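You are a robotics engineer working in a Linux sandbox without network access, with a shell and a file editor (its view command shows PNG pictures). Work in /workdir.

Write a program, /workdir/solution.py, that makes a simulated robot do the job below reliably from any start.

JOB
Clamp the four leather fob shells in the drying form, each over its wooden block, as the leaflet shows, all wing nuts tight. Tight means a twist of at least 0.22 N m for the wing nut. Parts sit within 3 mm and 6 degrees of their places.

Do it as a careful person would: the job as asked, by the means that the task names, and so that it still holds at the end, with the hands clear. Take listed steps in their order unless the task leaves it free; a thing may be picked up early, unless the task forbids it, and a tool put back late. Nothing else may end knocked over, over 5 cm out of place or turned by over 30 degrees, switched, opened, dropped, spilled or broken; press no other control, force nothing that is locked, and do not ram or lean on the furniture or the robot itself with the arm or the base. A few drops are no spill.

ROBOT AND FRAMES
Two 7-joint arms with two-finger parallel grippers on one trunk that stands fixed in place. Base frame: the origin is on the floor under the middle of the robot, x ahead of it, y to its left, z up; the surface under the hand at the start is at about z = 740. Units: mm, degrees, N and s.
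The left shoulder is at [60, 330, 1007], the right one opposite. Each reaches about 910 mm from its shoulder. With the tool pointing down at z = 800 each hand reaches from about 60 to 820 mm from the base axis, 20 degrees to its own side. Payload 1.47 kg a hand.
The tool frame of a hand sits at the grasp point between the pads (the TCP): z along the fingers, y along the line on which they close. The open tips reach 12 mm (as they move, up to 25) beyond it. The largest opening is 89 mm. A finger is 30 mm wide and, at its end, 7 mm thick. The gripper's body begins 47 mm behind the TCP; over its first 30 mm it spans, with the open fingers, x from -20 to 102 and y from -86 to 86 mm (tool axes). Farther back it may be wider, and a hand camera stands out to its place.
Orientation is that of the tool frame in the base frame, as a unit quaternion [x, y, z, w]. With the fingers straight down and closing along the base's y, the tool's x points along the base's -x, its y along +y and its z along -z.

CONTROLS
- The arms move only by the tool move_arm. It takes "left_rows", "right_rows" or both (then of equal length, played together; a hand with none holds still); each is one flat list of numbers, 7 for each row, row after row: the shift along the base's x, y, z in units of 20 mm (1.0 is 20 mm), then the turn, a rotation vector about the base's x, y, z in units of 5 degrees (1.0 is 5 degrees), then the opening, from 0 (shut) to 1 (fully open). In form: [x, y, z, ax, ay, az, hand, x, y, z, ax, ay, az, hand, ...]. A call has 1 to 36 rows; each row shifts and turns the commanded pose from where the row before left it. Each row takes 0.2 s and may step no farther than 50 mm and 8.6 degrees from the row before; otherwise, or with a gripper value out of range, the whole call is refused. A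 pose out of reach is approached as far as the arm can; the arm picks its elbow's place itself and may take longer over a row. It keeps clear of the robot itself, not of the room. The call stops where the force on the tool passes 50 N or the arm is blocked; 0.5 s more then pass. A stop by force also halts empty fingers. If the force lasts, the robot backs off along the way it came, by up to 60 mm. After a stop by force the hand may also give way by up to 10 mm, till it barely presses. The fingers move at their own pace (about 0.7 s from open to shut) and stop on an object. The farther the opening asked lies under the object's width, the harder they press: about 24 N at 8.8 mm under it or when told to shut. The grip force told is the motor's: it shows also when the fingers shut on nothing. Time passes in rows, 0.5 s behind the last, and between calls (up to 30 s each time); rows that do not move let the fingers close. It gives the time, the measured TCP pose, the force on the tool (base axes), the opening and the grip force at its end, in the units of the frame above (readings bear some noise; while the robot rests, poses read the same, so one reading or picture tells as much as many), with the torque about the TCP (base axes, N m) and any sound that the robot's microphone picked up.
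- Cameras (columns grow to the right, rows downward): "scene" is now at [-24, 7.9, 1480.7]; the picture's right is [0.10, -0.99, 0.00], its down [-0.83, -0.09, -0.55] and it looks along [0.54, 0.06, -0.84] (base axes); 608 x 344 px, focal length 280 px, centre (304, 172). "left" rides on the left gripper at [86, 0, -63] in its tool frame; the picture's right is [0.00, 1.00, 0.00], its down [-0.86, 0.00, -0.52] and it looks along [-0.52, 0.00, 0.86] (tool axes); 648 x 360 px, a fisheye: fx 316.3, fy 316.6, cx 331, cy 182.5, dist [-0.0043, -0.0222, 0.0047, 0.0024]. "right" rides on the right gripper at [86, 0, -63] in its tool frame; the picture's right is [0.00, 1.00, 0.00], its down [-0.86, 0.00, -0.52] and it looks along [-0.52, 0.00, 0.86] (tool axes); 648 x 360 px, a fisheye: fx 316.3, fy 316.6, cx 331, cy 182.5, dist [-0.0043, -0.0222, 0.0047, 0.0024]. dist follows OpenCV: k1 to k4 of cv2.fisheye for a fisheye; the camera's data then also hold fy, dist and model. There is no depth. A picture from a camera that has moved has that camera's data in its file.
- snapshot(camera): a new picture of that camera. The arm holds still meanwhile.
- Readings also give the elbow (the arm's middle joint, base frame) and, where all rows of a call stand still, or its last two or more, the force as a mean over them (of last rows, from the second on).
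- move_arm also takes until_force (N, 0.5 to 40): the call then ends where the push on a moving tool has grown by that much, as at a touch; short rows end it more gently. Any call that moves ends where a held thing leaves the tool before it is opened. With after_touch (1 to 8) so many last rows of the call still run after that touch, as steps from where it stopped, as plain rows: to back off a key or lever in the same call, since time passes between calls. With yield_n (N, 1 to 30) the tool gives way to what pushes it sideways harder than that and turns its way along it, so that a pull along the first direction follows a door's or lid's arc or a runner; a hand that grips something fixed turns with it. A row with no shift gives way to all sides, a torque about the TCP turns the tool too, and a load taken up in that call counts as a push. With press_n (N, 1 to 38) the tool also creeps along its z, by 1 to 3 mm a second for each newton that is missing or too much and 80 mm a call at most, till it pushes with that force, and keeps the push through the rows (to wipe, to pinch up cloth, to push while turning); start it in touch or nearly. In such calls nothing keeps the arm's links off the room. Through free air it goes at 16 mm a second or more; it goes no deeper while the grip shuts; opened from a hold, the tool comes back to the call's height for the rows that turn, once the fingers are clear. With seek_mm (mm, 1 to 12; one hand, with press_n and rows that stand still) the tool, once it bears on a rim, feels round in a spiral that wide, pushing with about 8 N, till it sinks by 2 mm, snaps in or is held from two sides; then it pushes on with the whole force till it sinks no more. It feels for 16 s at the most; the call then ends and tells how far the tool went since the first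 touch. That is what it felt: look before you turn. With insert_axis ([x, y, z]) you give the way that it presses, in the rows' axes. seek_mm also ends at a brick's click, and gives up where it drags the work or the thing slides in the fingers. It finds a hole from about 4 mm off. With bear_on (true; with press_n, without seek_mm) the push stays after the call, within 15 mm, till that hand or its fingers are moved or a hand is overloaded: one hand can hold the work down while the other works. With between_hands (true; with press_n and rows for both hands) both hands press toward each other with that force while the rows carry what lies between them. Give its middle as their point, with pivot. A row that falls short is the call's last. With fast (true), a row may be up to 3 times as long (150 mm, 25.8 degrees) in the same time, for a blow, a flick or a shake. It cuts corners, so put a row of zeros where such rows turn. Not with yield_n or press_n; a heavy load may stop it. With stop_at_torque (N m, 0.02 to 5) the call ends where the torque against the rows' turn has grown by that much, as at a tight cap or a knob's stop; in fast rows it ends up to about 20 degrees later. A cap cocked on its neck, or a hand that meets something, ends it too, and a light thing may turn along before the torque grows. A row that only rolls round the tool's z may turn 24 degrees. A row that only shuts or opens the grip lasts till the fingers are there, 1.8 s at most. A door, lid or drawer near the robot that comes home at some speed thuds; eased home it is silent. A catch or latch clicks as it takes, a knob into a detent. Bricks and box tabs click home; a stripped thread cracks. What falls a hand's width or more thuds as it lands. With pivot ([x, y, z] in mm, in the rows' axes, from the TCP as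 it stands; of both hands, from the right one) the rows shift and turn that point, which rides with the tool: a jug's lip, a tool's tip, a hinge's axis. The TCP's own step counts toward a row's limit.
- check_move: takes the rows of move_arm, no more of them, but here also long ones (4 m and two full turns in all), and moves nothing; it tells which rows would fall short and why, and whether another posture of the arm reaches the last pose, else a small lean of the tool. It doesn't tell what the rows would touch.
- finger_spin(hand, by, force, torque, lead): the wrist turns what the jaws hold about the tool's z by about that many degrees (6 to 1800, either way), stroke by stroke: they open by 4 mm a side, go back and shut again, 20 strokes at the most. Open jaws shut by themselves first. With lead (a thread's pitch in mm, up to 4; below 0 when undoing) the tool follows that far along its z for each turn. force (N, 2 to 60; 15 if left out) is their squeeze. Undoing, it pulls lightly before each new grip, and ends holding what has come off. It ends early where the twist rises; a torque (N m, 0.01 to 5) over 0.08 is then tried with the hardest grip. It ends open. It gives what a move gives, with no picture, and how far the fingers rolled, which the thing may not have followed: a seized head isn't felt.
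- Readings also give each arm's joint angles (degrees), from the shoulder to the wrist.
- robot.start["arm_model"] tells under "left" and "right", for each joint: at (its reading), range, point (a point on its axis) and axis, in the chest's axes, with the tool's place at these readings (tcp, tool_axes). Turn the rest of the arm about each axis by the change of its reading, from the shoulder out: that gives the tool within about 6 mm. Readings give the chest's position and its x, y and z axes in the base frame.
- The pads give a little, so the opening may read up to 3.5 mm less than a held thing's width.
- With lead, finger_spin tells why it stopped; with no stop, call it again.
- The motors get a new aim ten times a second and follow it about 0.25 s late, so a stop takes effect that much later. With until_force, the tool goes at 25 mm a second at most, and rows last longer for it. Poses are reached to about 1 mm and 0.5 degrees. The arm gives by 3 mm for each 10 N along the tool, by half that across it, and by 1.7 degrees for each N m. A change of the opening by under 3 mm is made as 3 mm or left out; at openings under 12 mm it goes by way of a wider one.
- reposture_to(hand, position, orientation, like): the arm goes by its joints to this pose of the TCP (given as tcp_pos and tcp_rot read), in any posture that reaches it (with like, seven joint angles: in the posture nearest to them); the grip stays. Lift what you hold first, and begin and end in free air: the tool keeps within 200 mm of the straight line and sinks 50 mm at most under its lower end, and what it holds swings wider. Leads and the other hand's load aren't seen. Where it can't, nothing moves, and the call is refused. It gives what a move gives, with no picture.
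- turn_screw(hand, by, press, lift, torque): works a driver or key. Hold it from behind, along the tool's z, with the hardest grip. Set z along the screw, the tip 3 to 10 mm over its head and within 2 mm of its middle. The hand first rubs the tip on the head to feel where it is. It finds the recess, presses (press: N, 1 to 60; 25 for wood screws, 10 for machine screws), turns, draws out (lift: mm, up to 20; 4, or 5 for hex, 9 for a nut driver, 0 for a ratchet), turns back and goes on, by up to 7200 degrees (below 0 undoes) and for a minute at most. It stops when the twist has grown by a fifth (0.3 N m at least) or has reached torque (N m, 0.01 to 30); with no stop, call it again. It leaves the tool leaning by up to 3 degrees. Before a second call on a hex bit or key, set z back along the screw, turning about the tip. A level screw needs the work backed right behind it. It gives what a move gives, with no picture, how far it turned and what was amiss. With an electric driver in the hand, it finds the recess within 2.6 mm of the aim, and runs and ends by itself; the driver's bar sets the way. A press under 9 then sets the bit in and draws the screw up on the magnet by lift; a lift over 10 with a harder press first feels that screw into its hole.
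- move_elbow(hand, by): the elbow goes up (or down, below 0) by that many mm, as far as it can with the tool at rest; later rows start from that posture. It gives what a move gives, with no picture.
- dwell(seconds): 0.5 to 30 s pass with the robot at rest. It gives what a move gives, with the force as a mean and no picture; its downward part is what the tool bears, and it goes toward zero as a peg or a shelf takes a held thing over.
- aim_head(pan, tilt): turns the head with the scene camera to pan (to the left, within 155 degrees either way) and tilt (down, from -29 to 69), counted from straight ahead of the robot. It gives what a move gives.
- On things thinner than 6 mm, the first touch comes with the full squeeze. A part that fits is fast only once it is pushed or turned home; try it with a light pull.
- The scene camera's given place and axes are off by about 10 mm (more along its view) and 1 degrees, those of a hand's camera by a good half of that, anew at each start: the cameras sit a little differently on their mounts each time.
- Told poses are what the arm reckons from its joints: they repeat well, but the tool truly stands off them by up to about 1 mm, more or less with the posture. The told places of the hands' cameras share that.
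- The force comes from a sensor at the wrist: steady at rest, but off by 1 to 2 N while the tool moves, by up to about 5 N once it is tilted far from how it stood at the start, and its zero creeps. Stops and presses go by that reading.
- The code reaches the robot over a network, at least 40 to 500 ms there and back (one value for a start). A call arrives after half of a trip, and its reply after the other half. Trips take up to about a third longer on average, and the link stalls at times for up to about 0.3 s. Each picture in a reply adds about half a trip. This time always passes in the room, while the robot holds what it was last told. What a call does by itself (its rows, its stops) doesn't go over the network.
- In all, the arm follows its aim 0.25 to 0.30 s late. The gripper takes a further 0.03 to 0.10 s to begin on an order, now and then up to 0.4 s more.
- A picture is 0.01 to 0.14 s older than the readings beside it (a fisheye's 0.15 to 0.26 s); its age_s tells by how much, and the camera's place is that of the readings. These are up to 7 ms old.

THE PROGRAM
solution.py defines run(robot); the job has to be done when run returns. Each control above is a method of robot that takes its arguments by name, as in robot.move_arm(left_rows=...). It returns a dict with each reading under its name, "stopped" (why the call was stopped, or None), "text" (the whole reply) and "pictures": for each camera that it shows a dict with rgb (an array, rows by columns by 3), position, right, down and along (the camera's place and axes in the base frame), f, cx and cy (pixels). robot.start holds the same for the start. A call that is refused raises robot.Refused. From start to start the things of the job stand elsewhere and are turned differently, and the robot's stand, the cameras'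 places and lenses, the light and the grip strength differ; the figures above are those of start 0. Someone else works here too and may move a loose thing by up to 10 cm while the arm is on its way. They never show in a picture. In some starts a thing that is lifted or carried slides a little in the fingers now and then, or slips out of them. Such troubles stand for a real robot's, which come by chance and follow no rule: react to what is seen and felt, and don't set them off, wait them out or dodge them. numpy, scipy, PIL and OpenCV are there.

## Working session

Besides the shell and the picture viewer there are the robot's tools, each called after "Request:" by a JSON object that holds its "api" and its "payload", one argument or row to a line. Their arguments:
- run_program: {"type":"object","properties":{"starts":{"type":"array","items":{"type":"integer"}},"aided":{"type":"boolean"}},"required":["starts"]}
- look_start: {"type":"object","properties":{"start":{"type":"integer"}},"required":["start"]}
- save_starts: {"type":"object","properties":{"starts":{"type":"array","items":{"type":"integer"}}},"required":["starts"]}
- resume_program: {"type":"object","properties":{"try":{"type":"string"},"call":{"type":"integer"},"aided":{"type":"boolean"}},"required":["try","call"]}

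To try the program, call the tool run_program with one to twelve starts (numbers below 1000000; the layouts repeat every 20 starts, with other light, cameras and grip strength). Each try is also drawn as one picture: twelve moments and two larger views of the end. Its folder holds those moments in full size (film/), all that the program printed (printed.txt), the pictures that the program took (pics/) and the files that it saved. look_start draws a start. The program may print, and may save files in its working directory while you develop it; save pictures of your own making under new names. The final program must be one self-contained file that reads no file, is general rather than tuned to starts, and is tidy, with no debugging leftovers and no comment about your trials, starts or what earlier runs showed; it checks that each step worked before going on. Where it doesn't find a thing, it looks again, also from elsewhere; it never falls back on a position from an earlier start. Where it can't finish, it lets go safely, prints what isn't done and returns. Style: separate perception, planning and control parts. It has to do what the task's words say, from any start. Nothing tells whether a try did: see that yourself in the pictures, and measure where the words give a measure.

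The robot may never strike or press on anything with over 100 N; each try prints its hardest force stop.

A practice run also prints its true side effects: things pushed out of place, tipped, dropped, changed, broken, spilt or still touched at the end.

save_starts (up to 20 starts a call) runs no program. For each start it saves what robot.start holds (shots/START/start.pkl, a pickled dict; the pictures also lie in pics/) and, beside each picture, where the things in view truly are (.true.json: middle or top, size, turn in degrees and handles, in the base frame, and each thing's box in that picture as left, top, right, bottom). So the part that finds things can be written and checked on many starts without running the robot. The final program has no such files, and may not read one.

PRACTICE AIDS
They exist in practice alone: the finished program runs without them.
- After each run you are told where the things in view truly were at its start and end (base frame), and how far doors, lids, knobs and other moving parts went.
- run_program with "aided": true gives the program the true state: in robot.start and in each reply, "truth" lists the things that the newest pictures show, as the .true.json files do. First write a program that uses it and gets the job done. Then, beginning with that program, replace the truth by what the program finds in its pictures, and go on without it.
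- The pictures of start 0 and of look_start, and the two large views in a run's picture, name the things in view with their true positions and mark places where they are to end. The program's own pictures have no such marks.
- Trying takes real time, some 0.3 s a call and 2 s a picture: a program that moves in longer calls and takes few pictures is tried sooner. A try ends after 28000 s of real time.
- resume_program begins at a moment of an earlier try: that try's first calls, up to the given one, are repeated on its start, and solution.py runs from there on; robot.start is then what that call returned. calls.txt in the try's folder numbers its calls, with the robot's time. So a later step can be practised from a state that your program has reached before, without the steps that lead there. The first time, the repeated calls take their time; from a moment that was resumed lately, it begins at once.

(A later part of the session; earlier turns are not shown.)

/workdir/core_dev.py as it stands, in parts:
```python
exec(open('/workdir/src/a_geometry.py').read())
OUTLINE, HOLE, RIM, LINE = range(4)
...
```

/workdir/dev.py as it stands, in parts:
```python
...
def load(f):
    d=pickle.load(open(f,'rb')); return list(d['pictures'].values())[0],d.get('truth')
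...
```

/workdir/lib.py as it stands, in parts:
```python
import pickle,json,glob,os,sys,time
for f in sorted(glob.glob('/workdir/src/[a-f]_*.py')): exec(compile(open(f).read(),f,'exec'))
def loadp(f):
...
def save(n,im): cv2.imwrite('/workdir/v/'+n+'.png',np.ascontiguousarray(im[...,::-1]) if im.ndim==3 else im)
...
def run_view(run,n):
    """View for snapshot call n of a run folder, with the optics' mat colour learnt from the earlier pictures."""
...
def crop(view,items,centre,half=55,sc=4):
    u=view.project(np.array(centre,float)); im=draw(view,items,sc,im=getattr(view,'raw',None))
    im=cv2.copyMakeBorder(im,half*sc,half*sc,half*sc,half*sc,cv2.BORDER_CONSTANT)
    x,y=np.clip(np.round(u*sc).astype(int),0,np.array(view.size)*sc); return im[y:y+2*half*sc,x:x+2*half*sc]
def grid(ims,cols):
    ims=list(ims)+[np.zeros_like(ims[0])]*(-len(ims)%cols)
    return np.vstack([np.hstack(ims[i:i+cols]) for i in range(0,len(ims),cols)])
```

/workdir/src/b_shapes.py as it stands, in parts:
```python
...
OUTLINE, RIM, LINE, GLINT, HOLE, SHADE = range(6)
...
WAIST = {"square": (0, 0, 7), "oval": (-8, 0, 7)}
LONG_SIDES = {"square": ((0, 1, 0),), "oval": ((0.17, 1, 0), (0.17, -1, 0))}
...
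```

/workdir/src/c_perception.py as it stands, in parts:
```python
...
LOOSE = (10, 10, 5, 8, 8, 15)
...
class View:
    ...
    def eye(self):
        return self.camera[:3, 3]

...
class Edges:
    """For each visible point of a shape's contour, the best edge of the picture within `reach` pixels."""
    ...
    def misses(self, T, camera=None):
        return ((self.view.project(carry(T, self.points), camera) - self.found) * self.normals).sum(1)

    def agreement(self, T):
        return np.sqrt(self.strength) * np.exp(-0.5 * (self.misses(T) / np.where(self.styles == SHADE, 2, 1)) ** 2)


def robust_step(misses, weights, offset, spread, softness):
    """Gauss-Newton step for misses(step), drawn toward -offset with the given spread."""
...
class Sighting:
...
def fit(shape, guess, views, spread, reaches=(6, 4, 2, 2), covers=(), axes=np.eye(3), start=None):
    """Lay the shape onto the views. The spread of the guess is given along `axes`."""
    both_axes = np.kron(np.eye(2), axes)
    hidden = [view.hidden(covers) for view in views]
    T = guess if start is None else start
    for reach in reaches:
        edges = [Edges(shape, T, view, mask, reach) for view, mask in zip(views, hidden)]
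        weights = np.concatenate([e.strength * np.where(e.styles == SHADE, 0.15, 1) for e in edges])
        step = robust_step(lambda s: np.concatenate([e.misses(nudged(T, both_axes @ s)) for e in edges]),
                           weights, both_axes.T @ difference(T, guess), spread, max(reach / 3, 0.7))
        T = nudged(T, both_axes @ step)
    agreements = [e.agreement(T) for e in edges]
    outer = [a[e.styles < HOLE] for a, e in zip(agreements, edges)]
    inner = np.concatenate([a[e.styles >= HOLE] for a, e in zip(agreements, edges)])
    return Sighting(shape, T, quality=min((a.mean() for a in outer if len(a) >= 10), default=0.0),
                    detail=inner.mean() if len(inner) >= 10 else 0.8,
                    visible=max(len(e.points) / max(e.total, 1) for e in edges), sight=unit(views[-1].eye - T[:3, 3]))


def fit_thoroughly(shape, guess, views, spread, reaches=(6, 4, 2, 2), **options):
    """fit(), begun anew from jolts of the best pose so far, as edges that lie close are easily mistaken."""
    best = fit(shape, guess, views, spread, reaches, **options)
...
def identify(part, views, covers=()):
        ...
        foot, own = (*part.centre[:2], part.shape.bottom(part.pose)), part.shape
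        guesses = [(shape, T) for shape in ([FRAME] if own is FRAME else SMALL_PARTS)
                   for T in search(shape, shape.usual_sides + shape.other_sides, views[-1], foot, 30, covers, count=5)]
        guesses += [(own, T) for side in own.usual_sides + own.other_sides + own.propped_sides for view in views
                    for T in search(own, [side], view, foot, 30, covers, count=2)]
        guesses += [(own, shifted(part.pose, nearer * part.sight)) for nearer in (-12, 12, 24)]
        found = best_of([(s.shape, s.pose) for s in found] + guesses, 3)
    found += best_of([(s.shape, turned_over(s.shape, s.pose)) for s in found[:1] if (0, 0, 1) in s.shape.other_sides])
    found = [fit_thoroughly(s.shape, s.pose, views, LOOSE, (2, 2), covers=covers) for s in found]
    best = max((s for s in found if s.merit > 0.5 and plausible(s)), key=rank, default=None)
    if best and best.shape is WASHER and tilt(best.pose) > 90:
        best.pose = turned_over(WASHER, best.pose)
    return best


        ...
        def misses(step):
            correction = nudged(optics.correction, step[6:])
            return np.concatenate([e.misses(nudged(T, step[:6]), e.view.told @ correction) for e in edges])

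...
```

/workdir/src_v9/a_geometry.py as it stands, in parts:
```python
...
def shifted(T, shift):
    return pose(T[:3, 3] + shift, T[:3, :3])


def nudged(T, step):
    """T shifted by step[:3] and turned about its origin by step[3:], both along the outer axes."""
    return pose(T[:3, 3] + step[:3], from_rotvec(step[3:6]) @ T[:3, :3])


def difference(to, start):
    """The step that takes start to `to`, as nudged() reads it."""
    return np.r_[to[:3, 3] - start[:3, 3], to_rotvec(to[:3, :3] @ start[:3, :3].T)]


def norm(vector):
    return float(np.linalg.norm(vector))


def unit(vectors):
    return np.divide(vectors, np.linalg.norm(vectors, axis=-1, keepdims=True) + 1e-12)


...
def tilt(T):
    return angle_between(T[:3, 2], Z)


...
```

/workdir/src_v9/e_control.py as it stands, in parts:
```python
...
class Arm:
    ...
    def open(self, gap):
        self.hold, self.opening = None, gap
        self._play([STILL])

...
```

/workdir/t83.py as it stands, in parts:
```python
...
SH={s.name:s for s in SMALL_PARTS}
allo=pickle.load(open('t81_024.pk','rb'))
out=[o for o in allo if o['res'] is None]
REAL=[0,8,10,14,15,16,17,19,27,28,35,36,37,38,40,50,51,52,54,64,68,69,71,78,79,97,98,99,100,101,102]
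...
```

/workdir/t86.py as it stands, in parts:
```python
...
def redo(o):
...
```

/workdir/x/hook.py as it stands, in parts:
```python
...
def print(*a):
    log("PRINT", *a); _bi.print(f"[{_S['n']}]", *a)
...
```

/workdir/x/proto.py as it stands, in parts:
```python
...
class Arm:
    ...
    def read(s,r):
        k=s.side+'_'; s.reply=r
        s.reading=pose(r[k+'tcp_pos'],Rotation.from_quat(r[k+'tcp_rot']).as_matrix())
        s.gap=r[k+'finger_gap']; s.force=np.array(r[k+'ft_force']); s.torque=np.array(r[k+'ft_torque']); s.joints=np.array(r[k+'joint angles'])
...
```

```bash
cd /workdir && cat > ed.py <<'E'
def sub(f,a,b):
    f='/workdir/src/'+{'a':'a_geometry','b':'b_shapes','c':'c_perception','d':'d_planning','e':'e_control','f':'f_job'}[f]+'.py'
    s=open(f).read(); assert s.count(a)==1,(f,a,s.count(a)); open(f,'w').write(s.replace(a,b))
E
python3 - <<'E'
from ed import sub
sub('c','''    """Lay the shape onto the views. The spread of the guess is given along `axes`."""
    both_axes = np.kron(np.eye(2), axes)
    hidden = [view.hidden(covers) for view in views]
    T = guess if start is None else start
    for reach in reaches:
        edges = [Edges(shape, T, view, mask, reach) for view, mask in zip(views, hidden)]
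        weights = np.concatenate([e.strength * np.where(e.styles == SHADE, 0.15, 1) for e in edges])
        step = robust_step(lambda s: np.concatenate([e.misses(nudged(T, both_axes @ s)) for e in edges]),
                           weights, both_axes.T @ difference(T, guess), spread, max(reach / 3, 0.7))
        T = nudged(T, both_axes @ step)
    agreements = [e.agreement(T) for e in edges]
''','''    """Lay the shape onto the views. The spread of the guess is given along `axes`.

    As the cameras' places are not exact, a line of sight may pass that of the last view by a small skew.
    """
    both_axes = np.kron(np.eye(2), axes)
    hidden = [view.hidden(covers) for view in views]
    T, skew = guess if start is None else start, 0.0
    asides = [unit(np.cross(view.eye - views[-1].eye, T[:3, 3] - view.eye)) for view in views]

    def poses(step=np.zeros(7)):
        return [shifted(nudged(T, both_axes @ step[:6]), (skew + step[6]) * aside) for aside in asides]

    for reach in reaches:
        edges = [Edges(shape, P, view, mask, reach) for P, view, mask in zip(poses(), views, hidden)]
        weights = np.concatenate([e.strength * np.where(e.styles == SHADE, 0.15, 1) for e in edges])
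        step = robust_step(lambda s: np.concatenate([e.misses(P) for e, P in zip(edges, poses(s))]), weights,
                           np.r_[both_axes.T @ difference(T, guess), skew], (*spread, 0.5), max(reach / 3, 0.7))
        T, skew = nudged(T, both_axes @ step[:6]), skew + step[6]
    agreements = [e.agreement(P) for e, P in zip(edges, poses())]
''')
sub('c',"found = [fit_thoroughly(s.shape, s.pose, views, LOOSE, (2, 2), covers=covers) for s in found]","found = [fit_thoroughly(s.shape, s.pose, views, LOOSE, covers=covers) for s in found]")
E
python3 t86.py "[0,15,16,17,19,27,36,37,50,51,52,64,97,99,8,10]"
```

```text
0 2000 wing nut [606.9, -469.8, 751.6] 0.0 -> True wing nut [ 607.35 -463.51  751.73] tilt 2 q0.75 d0.80 v1.00 m0.69 6.3s
15 2001 wing nut [609.0, -77.8, 747.2] 87.5 -> True wing nut [609.68 -77.8  750.11] tilt 88 q0.81 d0.80 v1.00 m0.74 6.9s
16 2001 wing nut [355.1, -176.1, 751.8] 0.0 -> True wing nut [ 347.8  -173.45  750.86] tilt 2 q0.82 d0.80 v1.00 m0.75 5.7s
17 2001 wing nut [606.6, -385.5, 751.8] 0.0 -> True wing nut [ 602.21 -378.52  749.16] tilt 1 q0.83 d0.80 v1.00 m0.76 6.4s
19 2001 wing nut [605.3, -512.2, 751.8] 0.0 -> True wing nut [ 603.74 -504.19  749.24] tilt 1 q0.81 d0.80 v1.00 m0.74 6.3s
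27 2001 wing nut [609.6, -105.3, 750.3] 96.8 -> True wing nut [ 610.06 -128.25  750.64] tilt 85 q0.79 d0.80 v1.00 m0.73 6.1s
36 2002 washer [578.7, -91.8, 741.6] 1.7 -> True washer [577.5  -92.18 744.49] tilt 2 q0.83 d0.88 v0.86 m0.79 2.3s
37 2002 wing nut [587.6, 71.4, 751.0] 88.0 -> True wing nut [587.04  71.25 746.52] tilt 89 q0.74 d0.80 v1.00 m0.68 6.3s
50 2004 wing nut [508.2, 69.1, 745.5] 114.2 -> True wing nut [508.38  68.45 747.2 ] tilt 122 q0.81 d0.80 v1.00 m0.75 6.1s
51 2004 wing nut [759.7, 211.6, 749.8] 2.7 -> True wing nut [759.6  209.93 751.94] tilt 3 q0.73 d0.80 v1.00 m0.67 7.5s
52 2006 wing nut [682.3, 98.9, 751.2] 20.6 -> True wing nut [674.17  62.23 751.81] tilt 3 q0.75 d0.80 v1.00 m0.69 7.1s
64 2007 oval block [507.4, 608.7, 758.4] 93.7 -> False oval block [497.52 591.82 777.31] tilt 81 q0.40 d0.80 v1.00 m0.37 3.8s
97 2016 oval shell [648.7, 413.1, 748.9] 180.0 -> True oval shell [648.52 412.75 749.41] tilt 178 q0.96 d0.60 v1.00 m0.81 0.3s
99 2016 washer [583.9, 71.0, 772.1] 3.3 -> True washer [564.49  76.4  771.83] tilt 4 q0.93 d0.66 v1.00 m0.80 3.5s
8 2000 wing nut [673.4, -138.6, 751.4] 118.7 -> True wing nut [ 675.68 -139.91  750.85] tilt 74 q0.77 d0.80 v1.00 m0.71 6.6s
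10 2000 wing nut [675.2, -138.2, 747.1] 125.2 -> True wing nut [ 675.88 -139.91  750.86] tilt 73 q0.76 d0.80 v1.00 m0.70 6.8s
```

View /workdir/v/a.png

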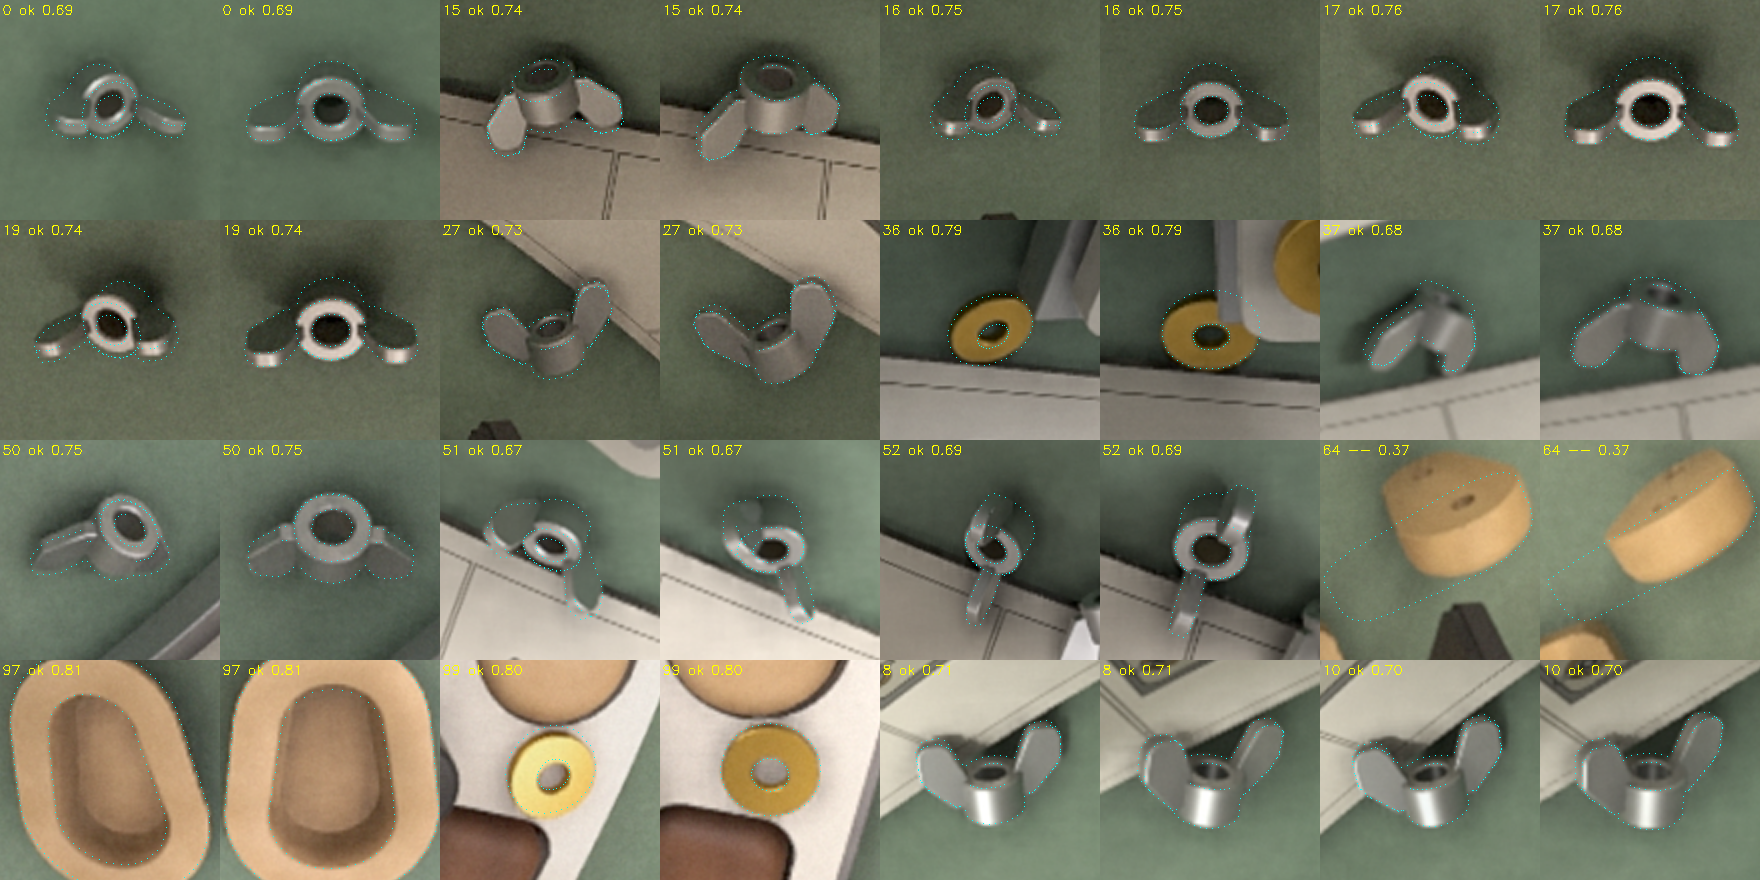

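```bash
cd /workdir && python3 - <<'E'
from ed import sub
sub('b','''other_sides=((0, 0, 1), *LONG_SIDES[form]), topple=60, on_side=(92, 2),
                 waist=WAIST[form], grip_height=3.5, closings=((90, 0), (0, 3)))''','''other_sides=((0, 0, 1), *LONG_SIDES[form]), rare_sides=((1, 0, 0), (-1, 0, 0)),
                 topple=60, on_side=(92, 2), waist=WAIST[form], grip_height=3.5, closings=((90, 0), (0, 3)))''')
sub('b','''    propped_sides: tuple = ()  # and those on which it stays only where it leans on something.''','''    rare_sides: tuple = ()  # and those on which it stays only by luck, or where it leans on something.''')
sub('b','propped_sides=tuple','rare_sides=tuple')
sub('c','own.propped_sides','own.rare_sides')
E
cat > t89.py <<'E'
from lib import *
from t86 import *
cv2.setNumThreads(1)
part=int(sys.argv[1]); res={}
idx=[i for i,o in enumerate(allo) if o['name']!='frame' and (o['res'] is None or i%4==0)]
for i in idx[part::2]:
    views,covers,r,b,t=redo(allo[i]); res[i]=(r is not None,b.shape.name,b.pose,b.centre,b.quality,b.detail,b.visible,b.merit,t)
    pickle.dump(res,open(f't89_{part}.pk','wb'))
E
export OMP_NUM_THREADS=1 OPENBLAS_NUM_THREADS=1; (python3 t89.py 0 > t89_0.log 2>&1 &) ; (python3 t89.py 1 > t89_1.log 2>&1 &) ; sleep 560; python3 -c "
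import pickle;print([len(pickle.load(open(f't89_{k}.pk','rb'))) for k in (0,1)])"; cat t89_?.log; pgrep -f t89.py
```

```text
[130, 131]
3773
3775
```

```bash
cd /workdir && sleep 100; pgrep -f t89.py; cat > t90.py <<'E'
from lib import *
from t83 import *
res={}
for k in (0,1): res.update(pickle.load(open(f't89_{k}.pk','rb')))
real={allo.index(out[k]) for k in REAL}
d=[];odd=[]
for i,(ok,name,T,c,q,de,v,m,t) in sorted(res.items()):
    o=allo[i]; r=o['res']
    if r:
        dd=c-np.array(r['c'])
        if not ok or name!=r['name'] or norm(dd)>3 or abs(tilt(T)-r['tilt'])>8: print('DIFF',i,o['run'][-4:],o['views'],r,'->',ok,name,c,'%.0f m%.2f'%(tilt(T),m)); odd.append(i)
        else: d.append((name,*dd,q-r['q'],m,t))
    elif ok and i not in real: print('GHOST?',i,o['run'][-4:],o['name'],o['c'],'->',name,c,'%.0f m%.2f'%(tilt(T),m)); odd.append(i)
    elif not ok and i in real: print('MISSED',i,o['name'],m); odd.append(i)
for n in sorted({x[0] for x in d}):
    a=np.array([x[1:] for x in d if x[0]==n]); print(n,len(a),'mean',a.mean(0),'sd',a.std(0)[:3],'min merit',np.sort(a[:,4])[:4])
ims=[]
for i in odd[:48]:
    o=allo[i]; v=run_view(o['run'],o['views'][-1]); ok,name,T,c,*_=res[i]
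    im=crop(v,[(SH[name],T)],c,half=55,sc=2).copy(); cv2.putText(im,f"{i} {ok} {res[i][7]:.2f}",(2,14),0,0.45,(255,255,0),1); ims.append(im)
save('a',grid(ims,8))
E
python3 t90.py
```

```text
DIFF 52 2000 [1039, 1041] {'name': 'wing nut', 'c': [577.8, -154.0, 780.2], 'yaw': 80.5, 'tilt': 178.1, 'q': 0.54, 'd': 0.8, 'v': 1.0} -> False wing nut [ 577.64 -153.9   780.16] 177 m0.49
GHOST? 55 2000 wing nut [482.7, -139.3, 777.5] -> wing nut [ 488.96 -146.79  780.25] 179 m0.58
GHOST? 58 2000 wing nut [500.1, 78.7, 776.0] -> wing nut [505.94  68.92 791.1 ] 1 m0.74
GHOST? 63 2000 wing nut [605.3, 60.1, 766.9] -> washer [596.83  60.13 770.41] 1 m0.64
DIFF 104 2001 [686, 688] {'name': 'wing nut', 'c': [651.6, -83.0, 755.5], 'yaw': 102.8, 'tilt': 28.0, 'q': 0.57, 'd': 0.8, 'v': 1.0} -> True wing nut [609.04 -77.89 746.27] 85 m0.72
GHOST? 126 2001 wing nut [539.8, -239.3, 756.3] -> wing nut [ 559.82 -220.59  762.22] 108 m0.53
GHOST? 130 2001 wing nut [525.8, 6.1, 761.0] -> wing nut [525.58  18.46 754.65] 107 m0.53
GHOST? 133 2001 wing nut [550.1, -260.2, 752.7] -> wing nut [ 551.28 -227.29  746.69] 55 m0.56
GHOST? 135 2001 wing nut [446.8, -250.5, 755.2] -> wing nut [ 438.73 -238.19  758.72] 50 m0.53
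GHOST? 139 2001 wing nut [435.6, -209.8, 775.7] -> wing nut [ 443.07 -217.15  779.15] 174 m0.55
GHOST? 142 2001 wing nut [525.2, 8.5, 771.1] -> washer [518.07   6.76 772.12] 0 m0.70
GHOST? 143 2001 wing nut [426.3, -257.0, 752.9] -> wing nut [ 446.38 -238.29  756.89] 60 m0.52
DIFF 144 2001 [1576, 1578] {'name': 'wing nut', 'c': [475.6, -111.1, 792.0], 'yaw': 87.9, 'tilt': 19.6, 'q': 0.55, 'd': 0.8, 'v': 1.0} -> True wing nut [ 515.39 -124.27  769.7 ] 94 m0.56
GHOST? 145 2001 wing nut [418.5, 33.7, 756.6] -> wing nut [399.33  -2.13 762.63] 56 m0.51
GHOST? 147 2001 wing nut [430.2, 64.6, 746.6] -> wing nut [457.69  31.04 752.55] 110 m0.50
DIFF 180 2002 [582, 585] {'name': 'washer', 'c': [577.1, 60.5, 740.1], 'yaw': 120.9, 'tilt': 10.1, 'q': 0.66, 'd': 0.63, 'v': 1.0} -> True washer [577.76  60.55 740.09] 2 m0.90
DIFF 192 2002 [759, 761] {'name': 'wing nut', 'c': [570.8, -56.2, 753.2], 'yaw': 123.7, 'tilt': 1.3, 'q': 0.74, 'd': 0.8, 'v': 1.0} -> True wing nut [571.02 -56.1  752.78] 9 m0.70
DIFF 268 2003 [671, 673] {'name': 'washer', 'c': [614.1, -39.7, 769.8], 'yaw': 26.6, 'tilt': 1.2, 'q': 0.68, 'd': 0.77, 'v': 1.0} -> True washer [636.37 -54.77 770.18] 4 m0.77
GHOST? 311 2003 wing nut [707.1, 75.2, 747.9] -> wing nut [731.02 117.57 747.63] 90 m0.80
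GHOST? 315 2003 wing nut [604.6, -91.1, 755.1] -> wing nut [646.29 -70.81 752.85] 105 m0.54
GHOST? 318 2003 wing nut [642.6, 153.8, 769.6] -> washer [633.75 155.35 769.88] 2 m0.61
GHOST? 378 2004 wing nut [690.8, 196.9, 766.7] -> washer [682.55 199.24 770.43] 1 m0.63
GHOST? 394 2004 wing nut [481.2, 117.3, 748.3] -> wing nut [504.05  76.86 753.06] 56 m0.69
GHOST? 504 2006 wing nut [460.2, -46.0, 762.2] -> wing nut [481.25 -74.22 763.82] 75 m0.54
GHOST? 514 2006 wing nut [569.7, -36.5, 776.8] -> wing nut [563.34 -43.86 780.94] 177 m0.58
DIFF 516 2006 [1430, 1432] {'name': 'wing nut', 'c': [473.3, -47.4, 791.3], 'yaw': 32.4, 'tilt': 0.8, 'q': 0.7, 'd': 0.8, 'v': 1.0} -> True washer [472.9  -47.58 770.57] 1 m0.57
DIFF 536 2007 [210, 212] {'name': 'washer', 'c': [448.8, -189.1, 756.7], 'yaw': 6.4, 'tilt': 1.2, 'q': 0.77, 'd': 0.93, 'v': 1.0} -> True washer [ 385.02 -189.47  757.03] 1 m0.90
DIFF 624 2008 [700, 702] {'name': 'wing nut', 'c': [721.4, 161.4, 752.3], 'yaw': -31.9, 'tilt': 127.9, 'q': 0.57, 'd': 0.8, 'v': 1.0} -> True wing nut [721.72 160.84 748.54] 92 m0.72
DIFF 660 2008 [1247, 1249] {'name': 'washer', 'c': [623.3, -41.7, 770.1], 'yaw': 30.3, 'tilt': 3.4, 'q': 0.79, 'd': 0.12, 'v': 1.0} -> True wing nut [623.21 -42.07 779.86] 179 m0.55
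DIFF 664 2008 [1319, 1321] {'name': 'washer', 'c': [622.9, -42.0, 770.9], 'yaw': 8.7, 'tilt': 2.4, 'q': 0.77, 'd': 0.17, 'v': 1.0} -> True wing nut [622.8  -41.44 780.75] 174 m0.55
GHOST? 665 2008 wing nut [579.6, 218.7, 756.9] -> wing nut [543.28 200.14 752.55] 103 m0.52
GHOST? 668 2008 wing nut [580.0, 219.3, 755.9] -> wing nut [541.23 201.05 748.19] 120 m0.55
GHOST? 724 2009 wing nut [663.8, -19.6, 749.2] -> wing nut [667.28 -41.85 755.1 ] 106 m0.51
GHOST? 728 2009 wing nut [608.6, -30.3, 772.1] -> wing nut [598.54 -34.72 779.42] 179 m0.53
GHOST? 795 2011 wing nut [408.8, -63.6, 770.8] -> wing nut [417.26 -59.63 780.31] 178 m0.54
GHOST? 805 2011 wing nut [409.0, -86.0, 754.8] -> wing nut [396.59 -68.3  747.13] 87 m0.53
GHOST? 812 2011 wing nut [443.2, 117.9, 772.3] -> washer [432.13 156.66 769.27] 5 m0.53
GHOST? 814 2011 wing nut [524.5, -104.0, 754.6] -> wing nut [518.28 -89.4  756.53] 8 m0.50
oval block 14 mean [-0.01 -0.02  0.01  0.03  0.87  1.37] sd [0.08 0.12 0.12] min merit [0.71 0.8  0.8  0.84]
oval shell 15 mean [ 0.01 -0.01 -0.03  0.02  0.72  3.29] sd [0.04 0.06 0.2 ] min merit [0.58 0.59 0.62 0.62]
square block 17 mean [ 0.04 -0.01 -0.01  0.04  0.9   1.07] sd [0.12 0.12 0.13] min merit [0.8  0.81 0.85 0.86]
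square shell 22 mean [ 0.01 -0.02  0.05  0.05  0.75  2.35] sd [0.11 0.15 0.14] min merit [0.65 0.71 0.72 0.72]
washer 46 mean [0.01 0.03 0.   0.07 0.82 1.7 ] sd [0.08 0.09 0.13] min merit [0.59 0.66 0.7  0.71]
wing nut 70 mean [0.02 0.02 0.04 0.04 0.71 6.16] sd [0.16 0.21 0.2 ] min merit [0.55 0.59 0.6  0.61]
```

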